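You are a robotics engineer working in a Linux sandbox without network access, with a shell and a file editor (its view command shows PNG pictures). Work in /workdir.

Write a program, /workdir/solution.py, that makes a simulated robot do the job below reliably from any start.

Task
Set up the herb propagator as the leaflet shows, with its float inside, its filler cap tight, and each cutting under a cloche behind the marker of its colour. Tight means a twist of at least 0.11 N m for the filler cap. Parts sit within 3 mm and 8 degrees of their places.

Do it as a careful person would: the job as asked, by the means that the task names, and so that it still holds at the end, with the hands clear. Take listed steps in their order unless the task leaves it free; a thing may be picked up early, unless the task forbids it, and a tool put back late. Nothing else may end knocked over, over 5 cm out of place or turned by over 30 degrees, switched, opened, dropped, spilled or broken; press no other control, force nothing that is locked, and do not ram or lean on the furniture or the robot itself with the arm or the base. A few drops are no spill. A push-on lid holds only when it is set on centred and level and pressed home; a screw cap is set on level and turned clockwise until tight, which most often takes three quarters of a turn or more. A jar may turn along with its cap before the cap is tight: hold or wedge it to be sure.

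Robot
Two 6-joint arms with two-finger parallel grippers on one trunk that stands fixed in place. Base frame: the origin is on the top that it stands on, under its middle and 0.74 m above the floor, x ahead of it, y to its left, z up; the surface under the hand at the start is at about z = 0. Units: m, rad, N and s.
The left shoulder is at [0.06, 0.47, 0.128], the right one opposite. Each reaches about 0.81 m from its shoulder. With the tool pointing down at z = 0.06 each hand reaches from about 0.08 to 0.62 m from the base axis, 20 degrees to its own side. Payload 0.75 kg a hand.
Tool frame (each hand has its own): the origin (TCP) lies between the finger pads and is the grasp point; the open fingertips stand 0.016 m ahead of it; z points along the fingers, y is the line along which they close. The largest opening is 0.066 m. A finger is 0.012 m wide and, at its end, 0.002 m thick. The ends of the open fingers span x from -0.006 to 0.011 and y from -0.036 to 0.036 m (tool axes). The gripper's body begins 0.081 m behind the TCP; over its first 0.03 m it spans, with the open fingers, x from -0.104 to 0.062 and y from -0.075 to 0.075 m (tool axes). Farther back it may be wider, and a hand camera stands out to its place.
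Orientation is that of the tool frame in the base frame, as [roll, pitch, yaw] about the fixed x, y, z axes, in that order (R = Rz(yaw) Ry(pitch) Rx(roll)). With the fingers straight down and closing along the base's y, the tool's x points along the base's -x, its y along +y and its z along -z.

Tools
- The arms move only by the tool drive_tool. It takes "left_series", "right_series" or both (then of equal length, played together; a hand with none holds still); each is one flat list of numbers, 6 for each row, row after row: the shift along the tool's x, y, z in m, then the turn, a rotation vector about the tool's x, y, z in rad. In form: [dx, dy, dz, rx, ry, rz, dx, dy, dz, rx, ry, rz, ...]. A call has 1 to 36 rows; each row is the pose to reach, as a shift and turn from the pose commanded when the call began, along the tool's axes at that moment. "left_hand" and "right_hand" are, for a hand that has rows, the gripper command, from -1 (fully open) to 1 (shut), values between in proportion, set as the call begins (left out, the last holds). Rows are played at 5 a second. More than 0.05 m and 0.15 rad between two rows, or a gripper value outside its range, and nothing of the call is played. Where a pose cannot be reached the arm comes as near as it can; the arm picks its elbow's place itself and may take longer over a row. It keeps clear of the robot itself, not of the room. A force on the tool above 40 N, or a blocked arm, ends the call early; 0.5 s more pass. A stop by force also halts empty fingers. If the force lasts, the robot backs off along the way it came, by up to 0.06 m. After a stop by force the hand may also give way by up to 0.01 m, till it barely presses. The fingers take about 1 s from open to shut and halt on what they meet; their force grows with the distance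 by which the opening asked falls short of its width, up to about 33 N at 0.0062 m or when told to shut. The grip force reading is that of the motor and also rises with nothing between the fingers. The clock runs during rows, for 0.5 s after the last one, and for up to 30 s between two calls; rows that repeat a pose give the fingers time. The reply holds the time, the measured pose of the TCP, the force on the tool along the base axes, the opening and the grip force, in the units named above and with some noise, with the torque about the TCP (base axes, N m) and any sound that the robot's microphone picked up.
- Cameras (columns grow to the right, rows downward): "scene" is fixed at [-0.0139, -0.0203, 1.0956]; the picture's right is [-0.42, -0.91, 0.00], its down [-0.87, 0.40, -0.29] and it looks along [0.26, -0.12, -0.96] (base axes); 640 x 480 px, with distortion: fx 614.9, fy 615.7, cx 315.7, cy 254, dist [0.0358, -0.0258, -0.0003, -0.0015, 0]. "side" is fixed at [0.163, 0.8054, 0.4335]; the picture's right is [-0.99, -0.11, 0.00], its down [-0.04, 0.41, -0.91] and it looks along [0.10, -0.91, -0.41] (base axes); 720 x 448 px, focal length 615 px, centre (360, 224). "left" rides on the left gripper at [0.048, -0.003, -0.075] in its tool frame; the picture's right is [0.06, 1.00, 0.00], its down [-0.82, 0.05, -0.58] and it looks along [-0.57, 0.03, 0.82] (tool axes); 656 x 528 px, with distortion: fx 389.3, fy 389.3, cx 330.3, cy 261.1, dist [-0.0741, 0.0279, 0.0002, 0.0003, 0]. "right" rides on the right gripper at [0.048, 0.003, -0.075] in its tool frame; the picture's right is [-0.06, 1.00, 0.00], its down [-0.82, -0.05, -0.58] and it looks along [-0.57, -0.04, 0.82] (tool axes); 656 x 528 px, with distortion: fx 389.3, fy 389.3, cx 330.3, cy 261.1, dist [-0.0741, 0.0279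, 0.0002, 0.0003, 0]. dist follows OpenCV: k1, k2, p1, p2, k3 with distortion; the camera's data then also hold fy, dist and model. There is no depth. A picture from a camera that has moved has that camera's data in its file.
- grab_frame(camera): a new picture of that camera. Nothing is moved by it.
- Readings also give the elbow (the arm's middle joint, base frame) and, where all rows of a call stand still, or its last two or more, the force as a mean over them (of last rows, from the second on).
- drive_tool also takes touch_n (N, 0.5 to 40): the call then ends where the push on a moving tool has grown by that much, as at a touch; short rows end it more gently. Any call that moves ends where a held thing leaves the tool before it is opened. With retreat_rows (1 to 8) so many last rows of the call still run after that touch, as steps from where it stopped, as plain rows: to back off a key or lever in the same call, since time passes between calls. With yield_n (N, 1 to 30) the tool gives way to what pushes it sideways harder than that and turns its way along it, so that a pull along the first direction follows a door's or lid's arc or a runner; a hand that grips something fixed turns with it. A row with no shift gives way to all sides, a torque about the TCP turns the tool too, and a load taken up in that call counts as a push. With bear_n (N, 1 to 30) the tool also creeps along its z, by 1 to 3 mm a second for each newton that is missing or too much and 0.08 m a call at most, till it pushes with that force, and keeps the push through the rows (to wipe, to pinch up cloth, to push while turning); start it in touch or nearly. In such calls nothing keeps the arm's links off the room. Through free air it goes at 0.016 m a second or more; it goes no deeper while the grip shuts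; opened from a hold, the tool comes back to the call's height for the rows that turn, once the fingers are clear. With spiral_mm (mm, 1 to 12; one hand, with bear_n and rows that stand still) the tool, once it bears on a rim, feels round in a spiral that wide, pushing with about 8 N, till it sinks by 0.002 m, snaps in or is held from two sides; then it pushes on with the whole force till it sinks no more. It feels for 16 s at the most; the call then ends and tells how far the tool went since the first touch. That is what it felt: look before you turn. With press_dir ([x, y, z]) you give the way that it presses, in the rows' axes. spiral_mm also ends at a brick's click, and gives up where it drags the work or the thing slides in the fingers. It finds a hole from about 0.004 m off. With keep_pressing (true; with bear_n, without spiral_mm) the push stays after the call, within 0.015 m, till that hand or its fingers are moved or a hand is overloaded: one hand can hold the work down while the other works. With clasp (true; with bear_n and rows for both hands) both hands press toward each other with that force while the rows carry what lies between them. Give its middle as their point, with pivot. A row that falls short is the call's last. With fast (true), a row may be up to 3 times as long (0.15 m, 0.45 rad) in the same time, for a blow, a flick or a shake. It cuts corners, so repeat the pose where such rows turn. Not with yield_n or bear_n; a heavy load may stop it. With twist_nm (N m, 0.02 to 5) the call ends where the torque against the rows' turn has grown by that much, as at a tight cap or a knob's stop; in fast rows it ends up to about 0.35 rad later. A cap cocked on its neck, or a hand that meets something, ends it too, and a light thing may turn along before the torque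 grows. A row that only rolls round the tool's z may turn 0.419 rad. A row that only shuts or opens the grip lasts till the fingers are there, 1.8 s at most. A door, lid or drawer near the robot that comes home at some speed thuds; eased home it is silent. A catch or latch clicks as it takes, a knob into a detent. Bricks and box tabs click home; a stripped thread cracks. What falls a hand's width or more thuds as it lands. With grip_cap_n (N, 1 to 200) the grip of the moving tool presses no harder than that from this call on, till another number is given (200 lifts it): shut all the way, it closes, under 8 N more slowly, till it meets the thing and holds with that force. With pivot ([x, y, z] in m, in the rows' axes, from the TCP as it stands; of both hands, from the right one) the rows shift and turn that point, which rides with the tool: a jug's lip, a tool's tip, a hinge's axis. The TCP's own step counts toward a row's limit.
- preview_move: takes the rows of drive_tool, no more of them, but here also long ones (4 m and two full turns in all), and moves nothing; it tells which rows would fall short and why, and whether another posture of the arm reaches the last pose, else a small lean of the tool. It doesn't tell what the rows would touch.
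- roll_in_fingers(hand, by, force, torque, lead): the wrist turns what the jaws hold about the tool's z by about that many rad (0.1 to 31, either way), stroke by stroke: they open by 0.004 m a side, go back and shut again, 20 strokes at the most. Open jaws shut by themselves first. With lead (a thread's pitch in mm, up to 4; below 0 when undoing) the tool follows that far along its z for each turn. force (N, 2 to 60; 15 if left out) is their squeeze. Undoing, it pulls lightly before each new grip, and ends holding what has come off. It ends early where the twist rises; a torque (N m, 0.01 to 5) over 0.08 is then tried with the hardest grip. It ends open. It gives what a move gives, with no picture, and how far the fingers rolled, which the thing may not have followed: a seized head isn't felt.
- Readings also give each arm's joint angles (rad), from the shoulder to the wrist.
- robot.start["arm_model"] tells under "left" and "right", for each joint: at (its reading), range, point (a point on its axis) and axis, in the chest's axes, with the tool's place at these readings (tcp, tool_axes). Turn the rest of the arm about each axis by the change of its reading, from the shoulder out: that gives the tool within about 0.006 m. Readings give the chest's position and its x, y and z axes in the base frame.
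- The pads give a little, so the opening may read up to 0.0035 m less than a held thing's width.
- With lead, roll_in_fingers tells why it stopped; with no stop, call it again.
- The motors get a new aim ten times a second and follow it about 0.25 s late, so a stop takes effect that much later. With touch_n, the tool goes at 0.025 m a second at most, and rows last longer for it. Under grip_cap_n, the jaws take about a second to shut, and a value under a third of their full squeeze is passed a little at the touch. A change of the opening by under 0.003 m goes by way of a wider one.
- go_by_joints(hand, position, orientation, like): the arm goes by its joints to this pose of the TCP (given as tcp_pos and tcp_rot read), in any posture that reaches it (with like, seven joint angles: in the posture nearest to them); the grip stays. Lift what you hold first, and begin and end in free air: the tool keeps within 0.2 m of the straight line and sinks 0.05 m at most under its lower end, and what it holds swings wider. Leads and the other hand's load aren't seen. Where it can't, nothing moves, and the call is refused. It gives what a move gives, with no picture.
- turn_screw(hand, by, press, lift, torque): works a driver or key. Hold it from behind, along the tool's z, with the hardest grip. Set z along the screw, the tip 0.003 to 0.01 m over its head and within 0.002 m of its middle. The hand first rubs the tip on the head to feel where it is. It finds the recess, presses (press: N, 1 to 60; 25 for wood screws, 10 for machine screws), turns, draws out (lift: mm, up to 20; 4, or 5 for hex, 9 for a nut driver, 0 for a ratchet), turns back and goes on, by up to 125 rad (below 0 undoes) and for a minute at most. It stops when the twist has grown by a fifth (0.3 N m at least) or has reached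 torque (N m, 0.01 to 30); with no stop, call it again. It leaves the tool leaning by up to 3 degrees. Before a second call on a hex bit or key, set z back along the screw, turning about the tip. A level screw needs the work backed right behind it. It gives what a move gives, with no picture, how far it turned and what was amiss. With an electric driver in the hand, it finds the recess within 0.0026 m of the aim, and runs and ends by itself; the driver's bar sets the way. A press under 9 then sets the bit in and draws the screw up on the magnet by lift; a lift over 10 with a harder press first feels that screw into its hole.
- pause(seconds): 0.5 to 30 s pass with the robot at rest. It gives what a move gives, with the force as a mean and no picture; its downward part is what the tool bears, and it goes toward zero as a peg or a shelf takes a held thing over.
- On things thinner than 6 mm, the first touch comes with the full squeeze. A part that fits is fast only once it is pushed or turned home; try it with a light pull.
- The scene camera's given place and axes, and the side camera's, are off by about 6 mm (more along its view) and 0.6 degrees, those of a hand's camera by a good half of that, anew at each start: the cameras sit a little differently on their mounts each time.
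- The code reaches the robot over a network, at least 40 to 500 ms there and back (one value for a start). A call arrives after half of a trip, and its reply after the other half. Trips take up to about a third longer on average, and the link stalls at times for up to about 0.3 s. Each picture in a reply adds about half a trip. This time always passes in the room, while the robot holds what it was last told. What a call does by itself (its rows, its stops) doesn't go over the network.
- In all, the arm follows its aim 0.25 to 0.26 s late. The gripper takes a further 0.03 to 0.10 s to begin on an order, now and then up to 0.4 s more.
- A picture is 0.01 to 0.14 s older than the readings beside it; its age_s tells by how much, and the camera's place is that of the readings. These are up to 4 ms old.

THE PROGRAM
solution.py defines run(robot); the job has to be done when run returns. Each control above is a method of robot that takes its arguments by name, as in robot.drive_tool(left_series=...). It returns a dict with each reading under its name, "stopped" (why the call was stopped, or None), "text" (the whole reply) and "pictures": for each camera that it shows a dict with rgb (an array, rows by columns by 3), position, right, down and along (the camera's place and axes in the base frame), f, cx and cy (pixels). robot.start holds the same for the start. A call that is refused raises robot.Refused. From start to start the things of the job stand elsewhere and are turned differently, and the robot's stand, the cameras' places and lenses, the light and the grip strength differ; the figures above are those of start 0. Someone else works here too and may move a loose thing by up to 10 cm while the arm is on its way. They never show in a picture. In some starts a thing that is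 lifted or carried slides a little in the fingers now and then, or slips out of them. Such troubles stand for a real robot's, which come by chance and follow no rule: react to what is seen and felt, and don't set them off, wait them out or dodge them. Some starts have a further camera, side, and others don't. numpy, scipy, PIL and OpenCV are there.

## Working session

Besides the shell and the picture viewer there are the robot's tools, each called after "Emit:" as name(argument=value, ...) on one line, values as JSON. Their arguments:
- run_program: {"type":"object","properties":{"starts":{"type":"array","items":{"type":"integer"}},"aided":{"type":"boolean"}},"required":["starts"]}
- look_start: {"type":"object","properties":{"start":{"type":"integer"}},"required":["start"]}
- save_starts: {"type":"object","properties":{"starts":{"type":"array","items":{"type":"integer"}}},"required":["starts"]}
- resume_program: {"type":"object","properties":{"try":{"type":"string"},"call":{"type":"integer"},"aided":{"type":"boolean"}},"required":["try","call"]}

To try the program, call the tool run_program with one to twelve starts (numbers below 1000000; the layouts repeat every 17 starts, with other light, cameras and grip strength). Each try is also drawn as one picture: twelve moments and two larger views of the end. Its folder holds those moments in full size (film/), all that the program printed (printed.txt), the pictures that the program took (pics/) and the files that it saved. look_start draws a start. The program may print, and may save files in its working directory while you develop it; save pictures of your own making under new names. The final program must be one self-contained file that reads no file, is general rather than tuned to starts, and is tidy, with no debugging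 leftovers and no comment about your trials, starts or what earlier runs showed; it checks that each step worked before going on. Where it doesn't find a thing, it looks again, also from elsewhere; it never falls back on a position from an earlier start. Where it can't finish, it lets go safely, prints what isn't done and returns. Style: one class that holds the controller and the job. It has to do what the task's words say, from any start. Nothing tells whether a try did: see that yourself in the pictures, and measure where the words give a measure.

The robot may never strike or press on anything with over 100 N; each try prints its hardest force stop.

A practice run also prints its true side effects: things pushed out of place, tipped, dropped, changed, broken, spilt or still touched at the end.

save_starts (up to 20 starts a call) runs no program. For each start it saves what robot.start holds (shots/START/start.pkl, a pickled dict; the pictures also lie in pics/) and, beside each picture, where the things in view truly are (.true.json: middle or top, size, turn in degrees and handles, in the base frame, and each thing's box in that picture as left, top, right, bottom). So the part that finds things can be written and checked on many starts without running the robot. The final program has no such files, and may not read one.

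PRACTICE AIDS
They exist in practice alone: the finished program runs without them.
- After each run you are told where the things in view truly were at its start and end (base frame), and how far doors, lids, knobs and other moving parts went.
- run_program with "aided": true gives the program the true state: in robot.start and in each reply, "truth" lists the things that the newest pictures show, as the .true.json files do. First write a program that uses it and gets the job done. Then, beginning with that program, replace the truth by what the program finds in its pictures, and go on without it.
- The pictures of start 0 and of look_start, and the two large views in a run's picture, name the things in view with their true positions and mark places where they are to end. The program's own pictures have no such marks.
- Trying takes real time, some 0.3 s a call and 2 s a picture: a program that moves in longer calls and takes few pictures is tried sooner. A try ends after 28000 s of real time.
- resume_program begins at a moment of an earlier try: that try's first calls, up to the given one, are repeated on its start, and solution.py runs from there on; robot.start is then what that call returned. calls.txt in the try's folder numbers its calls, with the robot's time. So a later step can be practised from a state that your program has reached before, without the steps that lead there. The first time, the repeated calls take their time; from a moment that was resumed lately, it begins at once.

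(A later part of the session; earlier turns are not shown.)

```bash
cd /workdir/dev && cat trial.py ed.py sum.sh tr.sh tt.py pic.py t_fit.py
```

```text
"""Dev harness: traces the program into trace.txt, snapshots its state for resume_program."""
import sys,pickle,time,os,traceback,copy
sys.path.insert(0,'/workdir/dev')
from tools import *
from logged import Tap
def f3(v,k=1000,n=1): return '['+' '.join(f'{x*k:.{n}f}' for x in np.ravel(v))+']'
class Traced(Gardener):
    dumps={}; out=None; truth=None; stop_after=None; fits=None
    def say(s,*a):
        r=s.robot
        print(f'{r.n:4d} {getattr(r,"t",0):6.1f}',*a,file=Traced.out,flush=True)
    def snapshot(s,tag):
        if isinstance(s.robot,Tap):
            d={k:v for k,v in s.__dict__.items() if k not in('robot','fits')}
            os.makedirs('state',exist_ok=True); pickle.dump(d,open(f'state/{s.robot.n}.pkl','wb'))
        s.say('== SNAP',tag,f'cpu {time.process_time():.0f}')
    def call(s,control,**kw):
        r=super().call(control,**kw); s.last=r
        snd=[l for l in r['text'].split('\n') if 'sound' in l.lower() or 'heard' in l.lower()]
        if r['stopped'] or snd or control not in('drive_tool','go_by_joints'): s.say('  !',control,r['stopped'],snd,r.get('fingers rolled',''))
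        return r
    def measure(s,view,thing,*a,**k):
        f=super().measure(view,thing,*a,**k)
        if f: view.__dict__.setdefault('fits',[]).append((thing,f))
        return f
    def look(s,camera,subject=None):
        before=None if subject is None else s.where(subject)
        ix=lambda n:None if n is None else [n is m for m in s.nodes].index(True)
        K=('pose','offsets','joints','opening','found','confirmed','installed','carried','well_votes','slopes')
        Traced.dumps[s.robot.n+1]=dict(cam=ix(camera),subject=ix(subject),cov=s.covariance.copy(),fix=[p for _,p in s.fixtures],nodes=[dict({k:copy.copy(getattr(n,k)) for k in K if hasattr(n,k)},holder=ix(n.holder),load=ix(getattr(n,'load',None))) for n in s.nodes])
        v=super().look(camera,subject); s.views=getattr(s,'views',0)+1
        if Traced.fits is not None: Traced.fits.append((s.robot.n,v,subject)); v.picture=overlay(s,v,1)
        tr=s.robot.log[-1]['r'].get('truth'); E=errors(s,tr['things'] if isinstance(tr,dict) else tr) if tr else {}
        txt=''
        for t,f in getattr(v,'fits',[]):
            if t is subject or t is s.deck or t is s.trough or (f.plain and not f.good):
                txt+=f' {t.name}:{f.share:.2f}/s{f.surprise:.0f}/e{f.edges.exposed:.2f}{"" if f.good else "X"}'
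        if subject is not None:
            i=[t is subject for t in s.things].index(True); d=s.where(subject)@invert(before)
            txt+=' chg'+f3(carry(d,s.middle(subject))-s.middle(subject))+f' tilt{np.degrees(angle_between(s.where(subject)[:3,2],Z)):.1f}'
            if i in E: txt+=' ERR'+f3(E[i][0])+f'{E[i][1]:.0f}'
        s.say(f'  look#{s.views}',camera.name,txt); return v
    def step(s,arm,tool,*a,**k):
        try: return super().step(arm,tool,*a,**k)
        finally:
            W=s.where(arm); s.say('    step',arm.name[0],'z%.1f'%(W[2,3]*1e3),'miss',f3(W[:3,3]-tool[:3,3]),'%.1f'%np.degrees(norm(between(W,tool)[3:])),'F',f3(s.last[arm.name+'_force'],1),'w%.1f'%(arm.opening*1e3),'g%.0f'%s.last[arm.name+'_grasp_force'])
    def advance(s,arm,goal,*a,**k):
        r=super().advance(arm,goal,*a,**k); s.say('   advance left %.1f'%(r*1e3)); return r
    def travel(s,arm,*a,**k):
        r=super().travel(arm,*a,**k); s.say('   travel',arm.name[0],f3(s.where(arm)[:3,3],1000,0),'w%.1f'%(arm.opening*1e3)); return r
    def set_fingers(s,arm,opening,**k):
        r=super().set_fingers(arm,opening,**k); s.say('   fingers %.1f -> %.1f'%(opening*1e3,arm.opening*1e3),'g%.0f'%s.last[arm.name+'_grasp_force']); return r
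    def plan(s,things):
        p=super().plan(things); s.say(' PLAN',p.thing.name,p.arm.name,getattr(p.hold,'key','HELD'),'%.1f'%p.cost,'seat' if p.support else 'TABLE',f3(s.middle(p.thing),1000,0)); return p
    def survey(s,needed):
        r=super().survey(needed); M=[t.name for t in s.things if not t.found],[t.name for t in s.things[1:] if t.found and not t.confirmed]
        if any(M): s.say(' SURVEY missing, doubt',*M)
    def verify(s,thing,*a):
        try: return super().verify(thing,*a)
        finally:
            sup=s.seats(thing)[0]; P=s.relative(sup,thing)[0]
            s.say(' VERIFY',thing.name,thing.installed,f3(P[:3,3]),'rot',f3(between(np.eye(4),P)[3:],57.3))
    def clear_hands(s):
        s.snapshot(s.undone()[0][0]); prog.print=lambda *a:(s.say(' TROUBLE',*a),isinstance(s.robot,Tap) and 'Setback' not in a[0] and print(a[0][:50])); return super().clear_hands()
    def undone(s):
        U=super().undone()
        return [] if Traced.stop_after and U and Traced.stop_after in U[0][0] else U
def go_on(g):
    real=g.command_anew; n=[0]
    def skip(*a):
        n[0]+=1
        if n[0]==2: del g.command_anew
    g.command_anew=skip; g.work()
def grade(T):
    """Worst offsets from the truth list."""
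    by=lambda n:[x for x in T if NAMES.get(x['name'])==n]; out=[]
    if not by('deck') or not by('trough'): return 'no deck in view'
    def rel(x,ref):
        d=(np.array(x['centre'])-ref['centre'])*1e3; return turn('z',-ref['yaw']*DEG)[:3,:3]@d
    D,TR=by('deck')[0],by('trough')[0]
    want=[('deck',TR,(0,0,41)),('float',TR,(37.5,-30,15)),('cap',D,(-37.5,-34,13))]
    for c,x in STATIONS.items(): want+=[('pot',D,(x,19,-16)),(c+' cutting',D,(x,19,19)),('cloche',D,(x,19,39)),(c+' marker',D,(x,-40,22))]
    for n,ref,p in want:
        e,tilt=min([(norm(rel(x,ref)-p),x['tilt']) for x in by(n)],default=(999,0))
        if e>2 or tilt>5: out.append(f'{n} {e:.1f}/{tilt}')
    return ', '.join(out) or 'all within 2 mm'
def trial(robot,state=None,todo=None,stop_after=None):
    robot=Tap(robot); Traced.out=open('trace.txt','w'); Traced.stop_after=stop_after
    os.system('cp /workdir/dev/prog.py prog_used.py')
    try:
        if state:
            g=Traced.__new__(Traced); g.__dict__.update(pickle.load(open(state,'rb'))); g.robot=robot; open('resumed','w').write(state); (todo or go_on)(g)
        else:
            g=Traced(robot); g.work()
        if 'truth' in robot.start: print('GRADE',grade(robot.grab_frame(camera='scene')['truth']))
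        print('time %.0f calls %d cpu %.0f'%(robot.t,robot.n,time.process_time()))
    finally: robot.save(); pickle.dump(Traced.dumps,open('looks.pkl','wb'))
class Rerun:
    """Gives the logged replies again, whatever is asked."""
    class Refused(Exception): pass
    def __init__(s,run,until=None):
        s.L=load_log(run); s.start=with_rgb(s.L[0]['r']) if os.path.exists(f'/workdir/runs/{run}/pics/000_scene.png') else None; s.n=0; s.log=s.L[:1]; s.until=until
    def __getattr__(s,name):
        if name=='t': raise AttributeError
        def g(**kw):
            if s.n==s.until or s.n+1>=len(s.L): raise KeyboardInterrupt
            s.n+=1; e=s.L[s.n]; s.log.append(e)
            if e['name']!=name: print('diverged at',s.n); raise KeyboardInterrupt
            if 't' in e['r']: s.t=e['r']['t']
            return with_rgb(e['r'])
        return g
def rerun(run,snap,until,todo=go_on):
    """Replays a try offline from a snapshot; gives the controller at call `until`."""
    if snap is None: snap=max(int(f[:-4]) for f in os.listdir(f'/workdir/runs/{run}/state') if int(f[:-4])<until)
    r=Rerun(run,until); r.n=snap; Traced.out=open('/workdir/tmp/trace.txt','w'); Traced.fits=[]
    g=Traced.__new__(Traced); g.__dict__.update(pickle.load(open(f'/workdir/runs/{run}/state/{snap}.pkl','rb'))); g.robot=r
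    try: todo(g)
    except KeyboardInterrupt: pass
    return g

def looks(run,pick=lambda n,name:True):
    """Gives (call, controller, camera, subject, truth) before each recorded look, with the present code."""
    r=Replay(run); g=Traced(r); D=pickle.load(open(f'/workdir/runs/{run}/looks.pkl','rb')); Traced.out=open('/workdir/tmp/trace.txt','w')
    for n,d in D.items():
        subject=None if d['subject'] is None else g.nodes[d['subject']]
        if n>=len(r.L) or not pick(n,subject.name if subject else ''): continue
        for node,v in zip(g.nodes,d['nodes']):
            node.__dict__.update({k:copy.copy(x) for k,x in v.items() if k!='load'}); node.holder=None if v['holder'] is None else g.nodes[v['holder']]
            if hasattr(node,'offsets'): node.load=None if v['load'] is None else g.nodes[v['load']]
        g.covariance=d['cov'].copy(); g.fixtures=list(zip(FIXTURES+[b.holders for b in BOARDS],d['fix']))
        r.cur=r.L[n]; r.log=[r.L[n]]; r.n=n; T=r.L[n]['r'].get('truth')
        yield n,g,g.nodes[d['cam']],subject,(T['things'] if isinstance(T,dict) else T)
def sub(path,*pairs):
    path='/workdir/src/'+path if '/' not in path else path
    s=open(path).read()
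    for a,b in zip(pairs[::2],pairs[1::2]):
        assert s.count(a)==1,(s.count(a),a)
        s=s.replace(a,b)
    open(path,'w').write(s)
#!/bin/bash
# sum.sh NNN : setbacks of all tries of a run
for d in /workdir/runs/$1_*; do echo "${d##*/}: $(grep TROUBLE $d/trace.txt | sed -E 's/^ *([0-9]+) .*TROUBLE (Setback: )?(the )?/\1 /' | cut -c1-${2:-70} | head -${3:-12} | tr '\n' '|')"; done
#!/bin/bash
# tr.sh run from to
awk -v a=$2 -v b=$3 '$1>=a && $1<=b' /workdir/runs/$1/trace.txt | sed -E 's/^ *([0-9]+) +[0-9.]+ +/\1 /' | cut -c1-${4:-140}
"""tt.py run name from to -- true poses of a thing (in the deck's frame when near it) whenever they change."""
import sys,pickle,numpy as np
from tools import NAMES,turn,DEG
L=pickle.load(open(f'/workdir/runs/{sys.argv[1]}/log.pkl','rb')); name=sys.argv[2]; a,b=int(sys.argv[3]),int(sys.argv[4])
D=None; last=None
for n,e in enumerate(L[:b+1]):
    T=e['r'].get('truth')
    if not T or e['name'] not in('grab_frame','start'): continue
    T=T['things'] if isinstance(T,dict) else T
    D=next((x for x in T if x['name']=='pot deck'),D)
    if n<a: continue
    out=[]
    for x in T:
        if NAMES.get(x['name'])==name:
            d=np.array(x['centre'])*1e3; tag='abs'
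            if D and name not in('deck',) and np.linalg.norm(d-np.array(D['centre'])*1e3)<150: d=turn('z',-D['yaw']*DEG)[:3,:3]@(d-np.array(D['centre'])*1e3); tag='rel'
            out.append(f"{tag}{np.round(d).astype(int).tolist()} tilt {x['tilt']} yaw {x['yaw']}")
    if out and out!=last: print(n,*out); last=out
"""pic.py out.png cols scale run:look# ...  -- montage of the pictures of numbered looks."""
import sys,glob; from mont import mont
def look_file(run,k):
    fs=[f for f in sorted(glob.glob(f'/workdir/runs/{run}/pics/*.png'),key=lambda f:int(f.split('/')[-1].split('_')[0])) if not f.split('/')[-1].startswith('000_')]
    return fs[k-1]
if __name__=='__main__':
    mont([look_file(a.split(':')[0],int(k)) for a in sys.argv[3:] for k in a.split(':')[1].split(',')],int(sys.argv[1]),'/workdir/tmp/m.png',float(sys.argv[2]))
"""t_fit.py run:call ... -- the subject's first, nudged and best fits."""
from trial import *
ims=[]
for a in sys.argv[1:]:
    run,k=a.split(':')
    for n,g,cam,sub,T in looks(run,lambda n,_:n==int(k)):
        v=g.look(cam,sub); F=[f for t,f in v.fits if t is sub]
        ims+=[fit_picture(v,f,400,25) for f in (F[0],F[len(F)//2],max(F,key=lambda f:f.share))]
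mont(ims,3,'/workdir/tmp/m.png',.9)
```

```bash
cd /workdir/dev && ./sum.sh 025 170 40
```

```text
025_start32: 156 left arm's move was cut short (stopped in row 8 (left hand): the held thing left the tool).|272 pot isn't where it was.|332 right arm's move was cut short (stopped in row 10 (right hand): the held thing left the tool).|720 red marker isn't where it was.|854 The propagator is set up.|
025_start44: 707 red marker doesn't go into its place.|727 red marker doesn't go into its place.|744 red marker doesn't go into its place.|765 red marker doesn't go into its place.|806 The propagator is set up.|
025_start5: 604 yellow cutting doesn't sit right.|771 cloche doesn't go into its place.|945 The propagator is set up.|
025_start56: 292 pot doesn't go into its place.|342 right arm's move was cut short (stopped in row 1 (right hand): the held thing left the tool).|453 pot doesn't go into its place.|466 pot doesn't go into its place.|487 pot doesn't go into its place.|501 pot doesn't go into its place.|523 pot doesn't go into its place.|543 pot doesn't go into its place.|563 pot doesn't go into its place.|601 pot isn't where it was.|608 pot isn't where it was.|683 pot doesn't go into its place.|1120 yellow marker isn't where it was.|1126 yellow marker isn't where it was.|1180 The propagator is set up.|
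025_start64: 774 The propagator is set up.|
025_start65: 757 The propagator is set up.|
025_start67: 807 The propagator is set up.|
025_start80: 445 red cutting doesn't go into its place.|843 The propagator is set up.|
```

```bash
cd /workdir/dev && ./tr.sh 025_start56 415 470 150; python tt.py 025_start56 pot 400 610
```

```text
415 step r z71.1 miss [-0.7 -0.6 -0.3] 0.3 F [1.1 -0.2 0.5] w46.9 g16
416 step r z65.2 miss [0.1 1.6 -1.3] 0.3 F [0.1 0.3 0.6] w46.9 g16
417 step r z59.6 miss [-0.7 0.4 -1.1] 0.2 F [0.7 0.3 1.8] w46.9 g17
418 step r z54.4 miss [-0.5 -0.5 -0.7] 0.2 F [0.4 0.5 0.6] w46.9 g16
419 step r z49.5 miss [0.5 0.8 -0.4] 0.3 F [0.6 0.3 0.7] w46.9 g16
420 step r z45.4 miss [-0.1 0.5 0.4] 0.2 F [0.3 -0.1 1.6] w46.9 g16
421 step r z41.0 miss [-0.3 0.4 0.1] 0.2 F [0.1 -0.5 1.1] w46.9 g16
422 step r z37.1 miss [-0.3 -0.3 0.6] 0.1 F [-1.4 -0.3 8.7] w46.9 g16
423 step r z36.7 miss [-0.1 -0.4 4.1] 0.3 F [-3.7 -0.1 15.1] w46.9 g16
423 advance left 4.3
424 look#100 right  pot:0.93/s2/e0.78 chg[-0.0 -0.0 0.5] tilt78.1 ERR[-3.2 3.7 4.3]0
425 fingers 56.9 -> 56.8 g0
426 step r z88.7 miss [0.2 -0.4 -1.1] 0.3 F [0.9 -0.3 -2.2] w56.8 g0
426 == SNAP put the pot in cpu 144
429 travel r [402 -444 172] w65.5
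430 look#101 right  pot:0.98/s0/e1.00 chg[0.4 -0.5 0.1] tilt77.9 ERR[-2.7 4.1 3.4]-0
430 PLAN pot right (0, 30, 0) 1.3 seat [420 -441 24]
431 travel r [385 -505 75] w58.7
433 look#102 right  pot:0.98/s0/e1.00 chg[0.1 -0.1 -0.3] tilt77.8 ERR[-2.6 4.0 3.1]-0
434 step r z51.9 miss [0.4 -0.9 -0.4] 0.3 F [0.2 -1.1 0.8] w58.7 g0
435 step r z51.4 miss [0.0 -0.5 -0.9] 0.3 F [-1.1 0.8 -0.8] w58.7 g0
436 look#103 right  pot:1.00/s1/e1.00 chg[0.1 0.0 0.2] tilt77.7 ERR[-2.5 4.1 3.3]-0
437 step r z48.1 miss [-0.4 -0.3 -0.4] 0.3 F [0.0 -0.1 2.1] w58.7 g0
438 step r z45.2 miss [-0.5 0.6 -0.6] 0.2 F [0.4 -0.6 1.3] w58.7 g0
439 step r z41.9 miss [-0.5 0.3 -0.6] 0.2 F [0.3 0.6 0.2] w58.7 g0
440 step r z39.5 miss [0.5 0.3 0.1] 0.3 F [-2.2 0.9 0.4] w58.7 g0
441 step r z36.5 miss [-0.0 0.3 0.1] 0.3 F [-0.3 0.0 1.8] w58.7 g0
441 advance left -0.1
442 fingers 0.0 -> 46.8 g16
443 step r z63.7 miss [0.1 -0.9 -1.5] 0.3 F [0.5 -0.4 -1.6] w47.8 g0
444 look#104 right  pot:0.38/s2/e0.83X pot:0.32/s3/e0.90X pot:0.33/s1/e0.88X pot:0.37/s4/e0.90X pot:0.39/s6/e0.87X pot:0.26/s3/e0.92X pot:0.32/s1/e0.8
445 travel r [230 112 150] w46.7
447 look#105 right  deck:0.80/s0/e0.29 pot:0.20/s0/e0.81X pot:0.29/s3/e0.87X pot:0.33/s3/e0.85X pot:0.29/s3/e0.84X pot:0.42/s6/e0.85X pot:0.16/s1/e0.8
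448 step r z130.5 miss [-0.3 -0.3 -2.3] 0.3 F [-1.8 1.2 8.2] w46.7 g16
449 step r z130.6 miss [0.1 -0.1 -2.1] 0.1 F [0.5 3.3 0.9] w46.7 g16
450 look#106 right  deck:0.90/s2/e0.31 pot:0.23/s0/e0.81X pot:0.32/s2/e0.87X pot:0.33/s2/e0.87X pot:0.33/s7/e0.87X pot:0.39/s6/e0.88X pot:0.20/s2/e0.8
451 step r z130.5 miss [-0.2 0.2 4.5] 0.2 F [-0.6 5.9 2.3] w46.7 g16
452 step r z130.2 miss [-0.1 0.3 4.1] 0.7 F [-1.5 -0.8 7.1] w46.7 g16
452 advance left 40.0
453 look#107 right  deck:0.90/s1/e0.30 pot:0.20/s0/e0.81X pot:0.24/s1/e0.85X pot:0.33/s1/e0.84X pot:0.33/s7/e0.86X pot:0.40/s5/e0.88X pot:0.19/s3/e0.8
453 TROUBLE Setback: the pot doesn't go into its place.
453 == SNAP put the pot in cpu 153
456 step r z185.0 miss [-0.3 -0.7 1.0] 0.2 F [-1.4 -5.7 -1.8] w46.7 g16
456 PLAN pot right HELD 1.4 seat [237 114 156]
458 travel r [236 108 147] w46.7
460 look#108 right  deck:0.79/s2/e0.26 pot:0.27/s3/e0.81X pot:0.29/s2/e0.87X pot:0.23/s2/e0.74X pot:0.27/s3/e0.87X pot:0.37/s5/e0.83X pot:0.22/s3/e0.7
461 step r z130.2 miss [-0.5 -0.4 -2.4] 0.4 F [0.0 -0.2 1.9] w46.7 g16
462 step r z131.8 miss [0.1 0.3 -0.8] 0.2 F [0.4 -0.1 -1.9] w46.7 g16
463 look#109 right  deck:0.74/s1/e0.28 pot:0.30/s3/e0.81X pot:0.21/s3/e0.90X pot:0.23/s4/e0.90X pot:0.44/s6/e0.86X pot:0.41/s5/e0.93X pot:0.18/s4/e0.8
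464 step r z130.6 miss [-0.4 0.8 3.2] 0.2 F [0.2 -0.7 3.2] w46.7 g16
465 step r z130.0 miss [-0.1 2.2 3.9] 0.9 F [-0.3 -1.6 10.5] w46.7 g16
465 advance left 39.9
466 look#110 right  deck:0.75/s2/e0.24 pot:0.30/s3/e0.81X pot:0.29/s2/e0.85X pot:0.37/s8/e0.90X pot:0.39/s3/e0.86X pot:0.40/s7/e0.87X pot:0.22/s11/e0.
466 TROUBLE Setback: the pot doesn't go into its place.
466 == SNAP put the pot in cpu 159
469 step r z180.0 miss [1.3 -1.5 -3.1] 0.6 F [0.1 1.4 -2.1] w46.7 g16
469 PLAN pot right HELD 1.8 seat [239 115 151]
470 travel r [242 110 146] w46.7
406 abs[533, -387, 49] tilt 77 yaw -132.0 rel[-75, 17, -16] tilt 0 yaw -33.0 rel[1, 18, -16] tilt 0 yaw 26.0
409 abs[422, -443, 69] tilt 76 yaw 114.0 rel[-75, 17, -16] tilt 0 yaw -33.0 rel[1, 18, -16] tilt 0 yaw 26.0
414 abs[423, -444, 58] tilt 76 yaw 114.0 rel[-75, 17, -16] tilt 0 yaw -33.0 rel[1, 18, -16] tilt 0 yaw 26.0
424 abs[423, -444, 20] tilt 78 yaw 116.0 rel[-75, 17, -16] tilt 0 yaw -33.0 rel[1, 18, -16] tilt 0 yaw 26.0
430 abs[423, -445, 21] tilt 78 yaw 114.0 rel[-75, 17, -16] tilt 0 yaw -33.0 rel[1, 18, -16] tilt 0 yaw 26.0
444 abs[420, -450, 28] tilt 28 yaw 77.0 rel[-75, 17, -16] tilt 0 yaw -33.0 rel[1, 18, -16] tilt 0 yaw 26.0
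447 rel[92, 10, 42] tilt 45 yaw -142.0 rel[-75, 17, -16] tilt 0 yaw -33.0 rel[1, 18, -16] tilt 0 yaw 26.0
450 rel[92, 10, 23] tilt 45 yaw -141.0 rel[-74, 18, -16] tilt 0 yaw -33.0 rel[1, 19, -16] tilt 0 yaw 26.0
453 rel[94, 9, 23] tilt 46 yaw -142.0 rel[-74, 18, -16] tilt 0 yaw -33.0 rel[1, 19, -16] tilt 0 yaw 26.0
460 rel[87, 34, 40] tilt 46 yaw -66.0 rel[-74, 18, -16] tilt 0 yaw -33.0 rel[1, 19, -16] tilt 0 yaw 26.0
463 rel[90, 34, 26] tilt 46 yaw -66.0 rel[-74, 18, -16] tilt 0 yaw -33.0 rel[1, 19, -16] tilt 0 yaw 26.0
466 rel[90, 35, 23] tilt 46 yaw -65.0 rel[-74, 18, -16] tilt 0 yaw -33.0 rel[1, 19, -16] tilt 0 yaw 26.0
472 rel[73, 38, 40] tilt 47 yaw -18.0 rel[-74, 18, -16] tilt 0 yaw -33.0 rel[1, 19, -16] tilt 0 yaw 26.0
478 rel[73, 41, 27] tilt 54 yaw -16.0 rel[-74, 18, -16] tilt 0 yaw -33.0 rel[1, 18, -16] tilt 0 yaw 26.0
487 rel[74, 40, 22] tilt 53 yaw -16.0 rel[-74, 18, -16] tilt 0 yaw -33.0 rel[1, 18, -16] tilt 0 yaw 26.0
494 rel[95, 11, 39] tilt 53 yaw -133.0 rel[-74, 18, -16] tilt 0 yaw -33.0 rel[1, 18, -16] tilt 0 yaw 26.0
497 rel[96, 9, 28] tilt 54 yaw -133.0 rel[-74, 18, -16] tilt 0 yaw -33.0 rel[1, 18, -16] tilt 0 yaw 26.0
501 rel[96, 9, 22] tilt 54 yaw -134.0 rel[-74, 18, -16] tilt 0 yaw -33.0 rel[1, 18, -16] tilt 0 yaw 26.0
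507 rel[97, 21, 38] tilt 53 yaw -103.0 rel[-74, 18, -16] tilt 0 yaw -33.0 rel[1, 18, -16] tilt 0 yaw 26.0
513 rel[96, 21, 26] tilt 53 yaw -104.0 rel[-74, 18, -16] tilt 0 yaw -33.0 rel[1, 18, -16] tilt 0 yaw 26.0
523 rel[98, 24, 21] tilt 58 yaw -101.0 rel[-74, 18, -16] tilt 0 yaw -33.0 rel[1, 18, -16] tilt 0 yaw 26.0
530 rel[90, 36, 44] tilt 60 yaw -55.0 rel[-74, 18, -16] tilt 0 yaw -33.0 rel[1, 18, -16] tilt 0 yaw 26.0
536 rel[90, 36, 30] tilt 60 yaw -55.0 rel[-74, 18, -16] tilt 0 yaw -33.0 rel[1, 18, -16] tilt 0 yaw 26.0
543 rel[95, 38, 14] tilt 85 yaw -10.0 rel[-74, 18, -16] tilt 0 yaw -33.0 rel[1, 18, -16] tilt 0 yaw 26.0
549 rel[74, 46, 52] tilt 85 yaw 33.0 rel[-74, 18, -16] tilt 0 yaw -33.0 rel[1, 18, -16] tilt 0 yaw 26.0
555 rel[74, 47, 43] tilt 85 yaw 34.0 rel[-74, 18, -16] tilt 0 yaw -33.0 rel[1, 18, -16] tilt 0 yaw 26.0
563 rel[74, 46, 38] tilt 85 yaw 35.0 rel[-74, 18, -16] tilt 0 yaw -33.0 rel[1, 18, -16] tilt 0 yaw 26.0
569 abs[112, -195, 86] tilt 85 yaw -121.0 rel[-74, 18, -16] tilt 0 yaw -33.0 rel[1, 18, -16] tilt 0 yaw 26.0
575 abs[110, -192, 73] tilt 85 yaw -121.0 rel[-74, 18, -16] tilt 0 yaw -33.0 rel[1, 18, -16] tilt 0 yaw 26.0
588 abs[110, -193, 30] tilt 85 yaw -121.0 rel[-74, 18, -16] tilt 0 yaw -33.0 rel[1, 18, -16] tilt 0 yaw 26.0
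594 abs[110, -193, 21] tilt 78 yaw -140.0 rel[-74, 18, -16] tilt 0 yaw -33.0 rel[1, 18, -16] tilt 0 yaw 26.0
```

```bash
cd /workdir/dev && ./tr.sh 025_start44 678 730 150; python tt.py 025_start44 "red marker" 670 790
```

```text
678 step r z80.9 miss [-0.5 0.1 -0.6] 0.5 F [1.4 0.4 0.8] w47.8 g0
679 look#145 right  red marker:0.82/s1/e0.51 red marker:0.15/s0/e0.90X red marker:0.49/s3/e0.58 red marker:0.35/s6/e0.97X red marker:0.87/s3/e0.72 red
680 step r z82.1 miss [0.3 -0.3 0.0] 0.3 F [2.5 0.2 -0.3] w47.8 g0
681 step r z79.0 miss [0.3 -0.3 1.2] 0.2 F [-0.2 -0.8 2.1] w47.8 g0
682 step r z74.5 miss [0.0 0.1 -0.2] 0.2 F [-0.1 -0.3 1.9] w47.8 g0
683 step r z69.9 miss [0.0 -0.2 -0.3] 0.1 F [0.7 -0.3 1.2] w47.8 g0
684 step r z65.4 miss [-0.2 -0.4 -0.3] 0.1 F [0.5 0.3 0.1] w47.8 g0
685 step r z59.7 miss [0.4 0.3 -1.4] 0.1 F [0.5 -0.5 0.7] w47.8 g0
686 step r z58.2 miss [-0.3 0.8 -1.0] 0.4 F [1.5 2.0 0.3] w47.8 g0
686 advance left -1.0
687 fingers 0.0 -> 37.2 g16
688 step r z87.2 miss [0.4 -0.3 -1.0] 0.2 F [0.1 0.4 -1.8] w37.2 g15
689 look#146 right  red marker:0.70/s0/e0.75 red marker:0.18/s0/e1.00X red marker:0.27/s1/e0.66X red marker:0.77/s6/e0.69 red marker:0.86/s3/e0.77 red
690 travel r [354 51 153] w37.2
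692 look#147 right  deck:0.97/s0/e0.22 red marker:0.79/s0/e0.75 red marker:0.23/s3/e0.82X red marker:0.48/s1/e0.68 red marker:0.41/s5/e0.76X red marke
693 step r z134.7 miss [-0.8 0.4 -3.0] 0.1 F [-0.2 -0.1 0.8] w37.2 g16
694 step r z139.7 miss [0.4 0.6 2.1] 0.3 F [-0.8 -1.4 -0.9] w37.2 g16
695 step r z137.2 miss [1.6 -0.2 -0.5] 0.2 F [3.3 5.4 1.0] w37.2 g15
696 step r z135.7 miss [-1.4 -0.2 -1.9] 0.4 F [3.3 4.3 -0.1] w37.2 g15
697 step r z135.7 miss [-1.5 -0.8 -1.9] 0.5 F [-2.5 -3.2 -0.5] w37.2 g15
698 look#148 right  deck:0.96/s0/e0.19 red marker:0.81/s0/e0.73 red marker:0.25/s3/e0.71X red marker:0.47/s1/e0.62 red marker:0.44/s3/e0.53X red marke
699 step r z138.0 miss [0.5 0.8 0.5] 0.2 F [0.9 1.8 -1.3] w37.2 g15
700 step r z136.0 miss [-0.9 -1.3 -1.5] 0.4 F [4.7 5.1 -0.2] w37.2 g15
701 step r z136.4 miss [0.5 -0.3 -1.1] 0.4 F [-1.8 -1.9 -0.4] w37.2 g15
702 step r z137.2 miss [-0.3 -0.8 -0.3] 0.3 F [-2.1 -4.0 -1.9] w37.2 g16
703 step r z136.7 miss [-0.6 -0.8 -0.8] 0.4 F [-3.4 -4.5 -1.5] w37.2 g15
704 step r z134.0 miss [-0.2 -0.2 1.8] 0.4 F [3.7 6.1 2.1] w37.2 g15
705 step r z133.8 miss [-0.1 0.4 4.2] 0.5 F [-0.4 -0.4 6.1] w37.2 g15
706 step r z133.7 miss [-0.2 0.8 4.5] 0.6 F [-1.3 -1.5 7.6] w37.2 g15
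706 advance left 18.7
707 look#149 right  deck:0.96/s1/e0.18 red marker:0.81/s0/e0.73 red marker:0.26/s4/e0.82X red marker:0.45/s1/e0.64X red marker:0.34/s2/e0.81X red mark
707 TROUBLE Setback: the red marker doesn't go into its place.
707 == SNAP put the red marker in cpu 161
710 step r z163.9 miss [-0.3 -1.2 -4.0] 0.5 F [0.3 1.1 -2.6] w37.2 g15
710 PLAN red marker right HELD 3.7 seat [354 53 142]
711 travel r [354 50 152] w37.2
713 look#150 right  deck:1.00/s0/e0.22 red marker:0.81/s0/e0.73 red marker:0.17/s4/e0.92X red marker:0.48/s1/e0.59 red marker:0.22/s1/e0.71X red marke
714 step r z138.8 miss [-0.6 0.9 1.8] 0.1 F [1.1 0.9 1.4] w37.2 g15
715 step r z133.9 miss [0.3 -0.9 -3.1] 0.3 F [3.0 5.2 -0.2] w37.2 g15
716 step r z136.1 miss [0.5 -1.5 -0.9] 0.3 F [0.1 0.1 -1.9] w37.2 g15
717 step r z140.4 miss [-0.2 0.8 3.4] 0.2 F [-0.7 0.0 -1.2] w37.2 g16
718 step r z137.5 miss [0.9 0.9 0.5] 0.4 F [3.9 4.2 1.3] w37.2 g15
719 look#151 right  deck:0.92/s0/e0.19 red marker:0.83/s0/e0.73 red marker:0.29/s4/e0.77X red marker:0.45/s1/e0.67X red marker:0.25/s1/e0.85X red mark
720 step r z137.0 miss [-0.5 -1.4 -0.0] 0.2 F [2.5 3.4 -0.9] w37.1 g16
721 step r z138.6 miss [0.4 -1.0 1.6] 0.2 F [-2.8 -3.5 -1.4] w37.1 g16
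722 step r z138.5 miss [0.9 0.2 1.5] 0.3 F [0.6 0.8 2.1] w37.1 g15
723 step r z135.9 miss [-0.9 -0.8 -1.0] 0.3 F [0.3 -0.2 0.9] w37.1 g15
724 step r z134.5 miss [-1.3 -1.2 -2.5] 0.7 F [-2.4 -3.7 0.0] w37.1 g16
725 step r z133.5 miss [0.1 0.2 3.5] 0.4 F [3.0 4.6 2.7] w37.1 g15
726 step r z133.5 miss [0.5 1.5 4.5] 0.9 F [1.0 2.3 10.4] w37.2 g16
726 advance left 18.9
727 look#152 right  deck:1.00/s1/e0.18 red marker:0.83/s0/e0.54 red marker:0.22/s4/e0.81X red marker:0.82/s3/e0.69 red marker:0.33/s2/e0.81X red marke
727 TROUBLE Setback: the red marker doesn't go into its place.
727 == SNAP put the red marker in cpu 174
730 step r z163.4 miss [-1.0 -1.3 -4.1] 0.6 F [0.8 -0.7 -0.5] w37.2 g15
730 PLAN red marker right HELD 5.5 seat [354 54 142]
670 abs[194, -291, 34] tilt 0 yaw -90.0
689 abs[194, -291, 63] tilt 1 yaw -90.0
692 rel[-75, -42, 57] tilt 6 yaw 177.0
698 rel[-73, -41, 40] tilt 6 yaw 177.0
707 rel[-74, -42, 38] tilt 5 yaw 176.0
713 rel[-75, -41, 56] tilt 5 yaw 177.0
719 rel[-76, -42, 42] tilt 6 yaw 177.0
727 rel[-74, -42, 38] tilt 3 yaw 176.0
733 rel[-73, -40, 53] tilt 3 yaw 177.0
739 rel[-75, -40, 42] tilt 3 yaw 177.0
744 rel[-74, -42, 38] tilt 2 yaw 176.0
750 rel[-74, -40, 54] tilt 2 yaw 177.0
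756 rel[-77, -38, 41] tilt 2 yaw 177.0
765 rel[-78, -41, 38] tilt 3 yaw 176.0
771 rel[-76, -40, 52] tilt 2 yaw 177.0
777 rel[-77, -39, 42] tilt 2 yaw 177.0
785 rel[-75, -40, 22] tilt 3 yaw 177.0
788 rel[-76, -40, 22] tilt 0 yaw 177.0
```

```bash
cd /workdir/dev && ./tr.sh 025_start44 668 790 2000 | grep -E "look|PLAN" | sed -E 's/red marker:/m/g' | cut -c1-420; python t_fit.py 025_start44:679 025_start44:689 025_start44:698
```

```text
670 look#142 right  deck:0.99/s1/e0.30 blue marker:1.00/s0/e0.57 chg[-0.4 0.3 0.0] tilt1.1 ERR[0.8 -1.9 -0.4]1
672 look#143 right  deck:0.98/s1/e0.47 blue marker:1.00/s1/e0.62 chg[-0.0 -0.6 0.7] tilt0.9 ERR[0.8 -2.5 0.3]1
674 PLAN red marker right (1, 20, 1) 2.1 seat [197 -293 34]
677 look#144 right  m0.82/s0/e1.00 m0.16/s0/e0.94X m0.60/s3/e0.52 m0.52/s4/e0.97 m1.00/s3/e0.48 m0.50/s3/e0.94 m0.65/s3/e0.91 m0.61/s0/e1.00 m0.62/s4/e0.96 m0.50/s0/e1.00 m0.56/s3/e0.93 m0.10/s0/e0.48X m0.93/s3/e1.00 m0.86/s0/e1.00 m1.00/s3/e1.00 m0.10/s0/e0.48X m0.73/s3/e1.00 m0.80/s0/e1.00 m0.76/s4/e1.00 m0.81/s0/e1.00 m0.48/s4/e1.00 m0.43/s6/e0.96X m0.45/s2/e0.96X m0.12/s1/e0.70X m0.74/s4/e1.00 m0.14/s0/e0.91X chg
679 look#145 right  m0.82/s1/e0.51 m0.15/s0/e0.90X m0.49/s3/e0.58 m0.35/s6/e0.97X m0.87/s3/e0.72 m0.34/s6/e0.97X m0.17/s0/e0.86X m0.72/s0/e0.77 m0.59/s2/e1.00 m0.91/s2/e0.50 m0.91/s6/e0.49 m0.16/s4/e0.73X m1.00/s4/e0.48 m1.00/s0/e0.50 m0.86/s4/e0.51 m0.14/s3/e0.73X m0.83/s5/e0.87 m0.75/s1/e0.66 m0.73/s4/e0.66 m0.82/s1/e0.87 m0.78/s2/e0.89 m0.97/s6/e0.95 m0.97/s2/e0.96 m0.55/s2/e0.61 m0.69/s2/e0.66 m0.20/s3/e0.73X chg
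689 look#146 right  m0.70/s0/e0.75 m0.18/s0/e1.00X m0.27/s1/e0.66X m0.77/s6/e0.69 m0.86/s3/e0.77 m0.90/s7/e0.76 m0.25/s0/e0.84X m0.66/s1/e0.78 m0.62/s3/e0.66 m0.62/s0/e0.58 m0.79/s6/e0.80 m0.26/s2/e1.00X m0.85/s4/e0.75 m0.80/s0/e0.75 m0.85/s4/e0.68 m0.16/s1/e0.56X m0.53/s3/e0.82 m0.45/s1/e0.67 m0.43/s2/e0.64X m0.69/s1/e0.86 m0.62/s1/e0.84 m0.90/s6/e1.00 m0.74/s1/e0.89 m0.38/s1/e1.00X m0.82/s1/e0.88 m0.24/s3/e0.87X ch
692 look#147 right  deck:0.97/s0/e0.22 m0.79/s0/e0.75 m0.23/s3/e0.82X m0.48/s1/e0.68 m0.41/s5/e0.76X m0.48/s0/e0.73 m0.49/s4/e0.74 m0.53/s2/e0.66 m0.54/s0/e0.75 m0.80/s3/e0.51 m0.80/s0/e0.58 m0.51/s3/e0.48 m0.18/s2/e0.79X m0.85/s4/e0.76 m0.85/s0/e0.75 m0.80/s4/e0.75 m0.26/s2/e0.57X m0.47/s2/e0.55 m0.77/s0/e0.57 m0.77/s3/e0.70 m0.49/s1/e0.74 m0.48/s1/e0.78 m0.36/s0/e0.98X m0.42/s3/e0.80X m0.34/s0/e0.95X m0.45/s1/e0.83
698 look#148 right  deck:0.96/s0/e0.19 m0.81/s0/e0.73 m0.25/s3/e0.71X m0.47/s1/e0.62 m0.44/s3/e0.53X m0.46/s1/e0.60 m0.54/s4/e0.72 m0.40/s1/e0.59X m0.53/s0/e0.75 m0.86/s3/e0.61 m0.85/s0/e0.57 m0.53/s3/e0.44 m0.16/s3/e0.54X m0.89/s4/e0.72 m0.89/s0/e0.71 m0.71/s4/e0.72 m0.18/s2/e0.55X m0.47/s2/e0.53 m0.83/s0/e0.52 m0.74/s3/e0.61 m0.46/s0/e0.65 m0.51/s0/e0.71 m0.37/s1/e0.91X m0.43/s2/e0.72X m0.38/s0/e0.94X m0.42/s1/e0.8
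707 look#149 right  deck:0.96/s1/e0.18 m0.81/s0/e0.73 m0.26/s4/e0.82X m0.45/s1/e0.64X m0.34/s2/e0.81X m0.79/s2/e0.98 m0.29/s1/e0.67X m0.52/s1/e0.70 m0.57/s0/e0.72 m0.64/s2/e0.48 m0.89/s0/e0.56 m0.59/s3/e0.44 m0.19/s4/e0.65X m0.89/s4/e0.72 m0.87/s0/e0.73 m0.85/s4/e0.74 m0.17/s2/e0.56X m0.56/s3/e0.46 m0.82/s0/e0.50 m0.63/s2/e0.49 m0.49/s0/e0.64 m0.42/s1/e0.78X m0.75/s3/e0.80 m0.46/s1/e0.88 m0.72/s3/e0.91 m0.44/s0/e0.72
710 PLAN red marker right HELD 3.7 seat [354 53 142]
713 look#150 right  deck:1.00/s0/e0.22 m0.81/s0/e0.73 m0.17/s4/e0.92X m0.48/s1/e0.59 m0.22/s1/e0.71X m0.47/s0/e0.67 m0.53/s3/e0.89 m0.45/s1/e0.64X m0.63/s0/e0.71 m0.82/s3/e0.50 m0.80/s0/e0.59 m0.61/s5/e0.45 m0.20/s2/e0.61X m0.80/s4/e0.77 m0.87/s0/e0.75 m0.85/s4/e0.76 m0.27/s3/e0.77X m0.58/s5/e0.60 m0.83/s0/e0.53 m0.80/s3/e0.60 m0.61/s0/e0.79 m0.52/s0/e0.70 m0.42/s0/e0.93X m0.42/s1/e0.91X m0.69/s2/e0.92 m0.75/s1/e0.84
719 look#151 right  deck:0.92/s0/e0.19 m0.83/s0/e0.73 m0.29/s4/e0.77X m0.45/s1/e0.67X m0.25/s1/e0.85X m0.60/s2/e0.96 m0.31/s1/e0.69X m0.48/s1/e0.68 m0.59/s0/e0.69 m0.67/s2/e0.44 m0.84/s0/e0.56 m0.56/s3/e0.50 m0.21/s3/e0.43X m0.87/s4/e0.73 m0.86/s0/e0.72 m0.90/s4/e0.75 m0.23/s3/e0.74X m0.55/s3/e0.55 m0.83/s0/e0.51 m0.76/s3/e0.57 m0.55/s0/e0.63 m0.36/s0/e0.78X m0.68/s3/e0.92 m0.50/s0/e0.74 m0.70/s3/e0.92 m0.36/s0/e0.79
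727 look#152 right  deck:1.00/s1/e0.18 m0.83/s0/e0.54 m0.22/s4/e0.81X m0.82/s3/e0.69 m0.33/s2/e0.81X m0.56/s2/e1.00 m0.33/s1/e0.65X m0.52/s3/e0.96 m0.85/s1/e0.77 m0.86/s3/e0.34 m0.77/s0/e0.55 m0.73/s3/e0.44 m0.16/s1/e0.52X m0.92/s4/e0.54 m0.91/s0/e0.52 m0.95/s4/e0.56 m0.17/s4/e0.62X m0.85/s4/e0.50 m0.87/s0/e0.46 m0.88/s3/e0.40 m0.77/s0/e0.77 m0.46/s0/e0.71 m0.77/s4/e0.93 m0.73/s1/e0.92 m0.84/s5/e0.92 m0.56/s3/e0.68 m
730 PLAN red marker right HELD 5.5 seat [354 54 142]
733 look#153 right  deck:1.00/s0/e0.20 m0.91/s0/e0.54 chg[-0.0 0.1 0.1] tilt0.4 ERR[1.8 -3.0 2.8]-3
739 look#154 right  deck:0.98/s0/e0.19 m0.86/s0/e0.54 m0.29/s4/e0.80X m0.41/s1/e0.51X m0.25/s1/e0.71X m0.38/s0/e0.77X m0.30/s1/e0.68X m0.35/s1/e0.59X m0.83/s2/e0.76 m0.86/s3/e0.53 m0.94/s0/e0.57 m0.91/s5/e0.42 m0.18/s3/e0.62X m0.85/s4/e0.53 m0.94/s0/e0.54 m0.90/s4/e0.56 m0.17/s3/e0.75X m0.78/s5/e0.54 m0.90/s0/e0.47 m0.87/s3/e0.46 m0.76/s1/e0.78 m0.44/s1/e0.80X m0.77/s4/e0.93 m0.39/s2/e0.79X m0.89/s4/e0.91 m0.45/s1/e0
744 look#155 right  deck:1.00/s0/e0.18 m0.85/s0/e0.52 m0.16/s1/e0.81X m0.33/s2/e0.83X m0.29/s1/e0.88X m0.52/s2/e0.97 m0.29/s2/e0.90X m0.51/s3/e0.93 m0.81/s1/e0.70 m0.90/s4/e0.34 m0.88/s0/e0.59 m0.80/s3/e0.42 m0.07/s0/e0.79X m0.94/s4/e0.52 m0.94/s0/e0.52 m0.90/s4/e0.57 m0.24/s1/e0.66X m0.85/s5/e0.48 m0.83/s1/e0.63 m0.90/s3/e0.46 m0.83/s1/e0.68 m0.29/s1/e0.75X m0.88/s4/e0.91 m0.91/s2/e0.92 m0.95/s5/e0.91 m0.57/s3/e0.59
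747 PLAN red marker right HELD 7.1 seat [355 55 144]
750 look#156 right  deck:1.00/s0/e0.20 m0.89/s0/e0.54 m0.27/s6/e0.89X m0.44/s1/e0.56X m0.48/s5/e0.81 m0.50/s0/e0.71 m0.25/s2/e0.90X m0.44/s1/e0.60X m0.83/s1/e0.73 m0.69/s3/e0.60 m0.90/s0/e0.46 m0.89/s4/e0.70 m0.29/s4/e0.40X m0.91/s4/e0.53 m0.92/s0/e0.54 m0.89/s4/e0.53 m0.23/s3/e0.75X m0.81/s4/e0.52 m0.84/s0/e0.46 m0.78/s3/e0.45 m0.81/s1/e0.75 m0.86/s2/e0.70 m0.32/s0/e0.87X m0.92/s2/e0.93 m0.87/s4/e0.93 m0.92/s2/e0.77
756 look#157 right  deck:1.00/s0/e0.20 m0.92/s0/e0.55 chg[-0.1 0.0 0.0] tilt0.3 ERR[0.4 -2.5 1.8]-2
765 look#158 right  deck:0.97/s1/e0.18 m0.97/s0/e0.54 chg[-0.2 0.1 -0.2] tilt0.7 ERR[-0.3 -2.8 1.3]-2
768 PLAN red marker right HELD 8.4 seat [357 55 141]
771 look#159 right  deck:0.99/s0/e0.20 m0.89/s0/e0.53 m0.29/s7/e0.84X m0.56/s2/e0.68 m0.25/s1/e0.77X m0.41/s1/e0.90X m0.26/s1/e0.56X m0.48/s1/e0.68 m0.86/s0/e0.64 m0.93/s3/e0.53 m0.97/s0/e0.59 m0.87/s3/e0.58 m0.15/s1/e0.52X m0.92/s4/e0.55 m0.91/s0/e0.53 m0.97/s4/e0.51 m0.15/s1/e0.96X m0.95/s4/e0.49 m0.95/s0/e0.48 m0.95/s3/e0.47 m0.93/s0/e0.74 m0.93/s2/e0.50 m0.71/s4/e0.93 m0.82/s2/e0.92 m0.90/s5/e0.92 m0.88/s1/e0.53 
777 look#160 right  deck:1.00/s1/e0.19 m0.89/s0/e0.55 m0.15/s4/e0.73X m0.56/s1/e0.69 m0.37/s4/e0.93X m0.33/s2/e0.84X m0.32/s1/e0.74X m0.43/s1/e0.53X m0.85/s0/e0.67 m0.77/s3/e0.57 m0.78/s0/e0.46 m0.94/s5/e0.42 m0.13/s1/e0.88X m0.95/s4/e0.55 m0.92/s0/e0.55 m0.94/s4/e0.53 m0.21/s2/e0.56X m0.95/s5/e0.52 m0.98/s0/e0.49 m0.95/s3/e0.48 m0.91/s0/e0.74 m0.62/s2/e0.50 m0.38/s1/e0.87X m0.88/s2/e0.86 m0.38/s1/e0.91X m0.89/s2/e0.
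785 look#161 right  deck:1.00/s0/e0.16 m0.85/s0/e0.41 m0.06/s0/e0.84X m0.55/s2/e0.67 m0.17/s2/e0.57X m0.13/s0/e0.84X m0.25/s1/e0.71X m0.45/s2/e0.40 m0.92/s0/e0.57 m0.88/s3/e0.50 m0.83/s0/e0.35 m0.75/s4/e0.41 m0.16/s2/e0.71X m0.96/s4/e0.38 m0.94/s0/e0.46 m0.85/s4/e0.46 m0.29/s0/e0.73X m0.91/s5/e0.27 m0.91/s0/e0.26 m0.65/s2/e0.27 m0.87/s0/e0.58 m0.83/s2/e0.50 m0.28/s1/e0.70X m0.88/s1/e0.84 m0.39/s2/e0.53X m0.87/s1/e0.6
788 look#162 right  deck:0.92/s0/e0.35 m0.84/s1/e0.49 m0.28/s2/e1.00X m0.76/s1/e0.90 m0.32/s0/e0.80X m0.66/s0/e0.89 m0.37/s0/e0.79X m0.50/s1/e0.90 m0.76/s2/e0.86 m0.88/s5/e0.67 m0.84/s1/e0.69 m0.63/s3/e0.71 m0.37/s3/e0.52X m1.00/s4/e0.67 m0.91/s0/e0.69 m0.90/s4/e0.46 m0.45/s3/e0.52 m0.70/s3/e0.60 m0.73/s1/e0.65 m0.75/s5/e0.67 m0.71/s1/e0.86 m0.34/s1/e0.77X m0.33/s4/e0.75X m0.37/s1/e0.74X m0.27/s5/e0.80X m0.37/s1/e0.7
790 look#163 right  deck:0.99/s1/e0.43 m0.52/s1/e0.37 m0.21/s6/e0.90X m0.20/s0/e0.91X m0.30/s2/e0.67X m0.43/s2/e0.69X m0.24/s1/e0.81X m0.34/s2/e0.87X m0.76/s1/e0.77 m0.70/s3/e0.60 m0.78/s0/e0.55 m0.76/s3/e0.58 m0.09/s2/e0.68X m1.00/s4/e0.33 m0.96/s0/e0.37 m0.96/s4/e0.37 m0.12/s1/e0.73X m0.60/s5/e0.41 m0.73/s1/e0.58 m0.52/s3/e0.76 m0.77/s2/e0.80 m0.66/s2/e0.53 m0.40/s4/e0.81X m0.83/s2/e0.84 m0.45/s4/e0.90 m0.56/s2/e0.
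```

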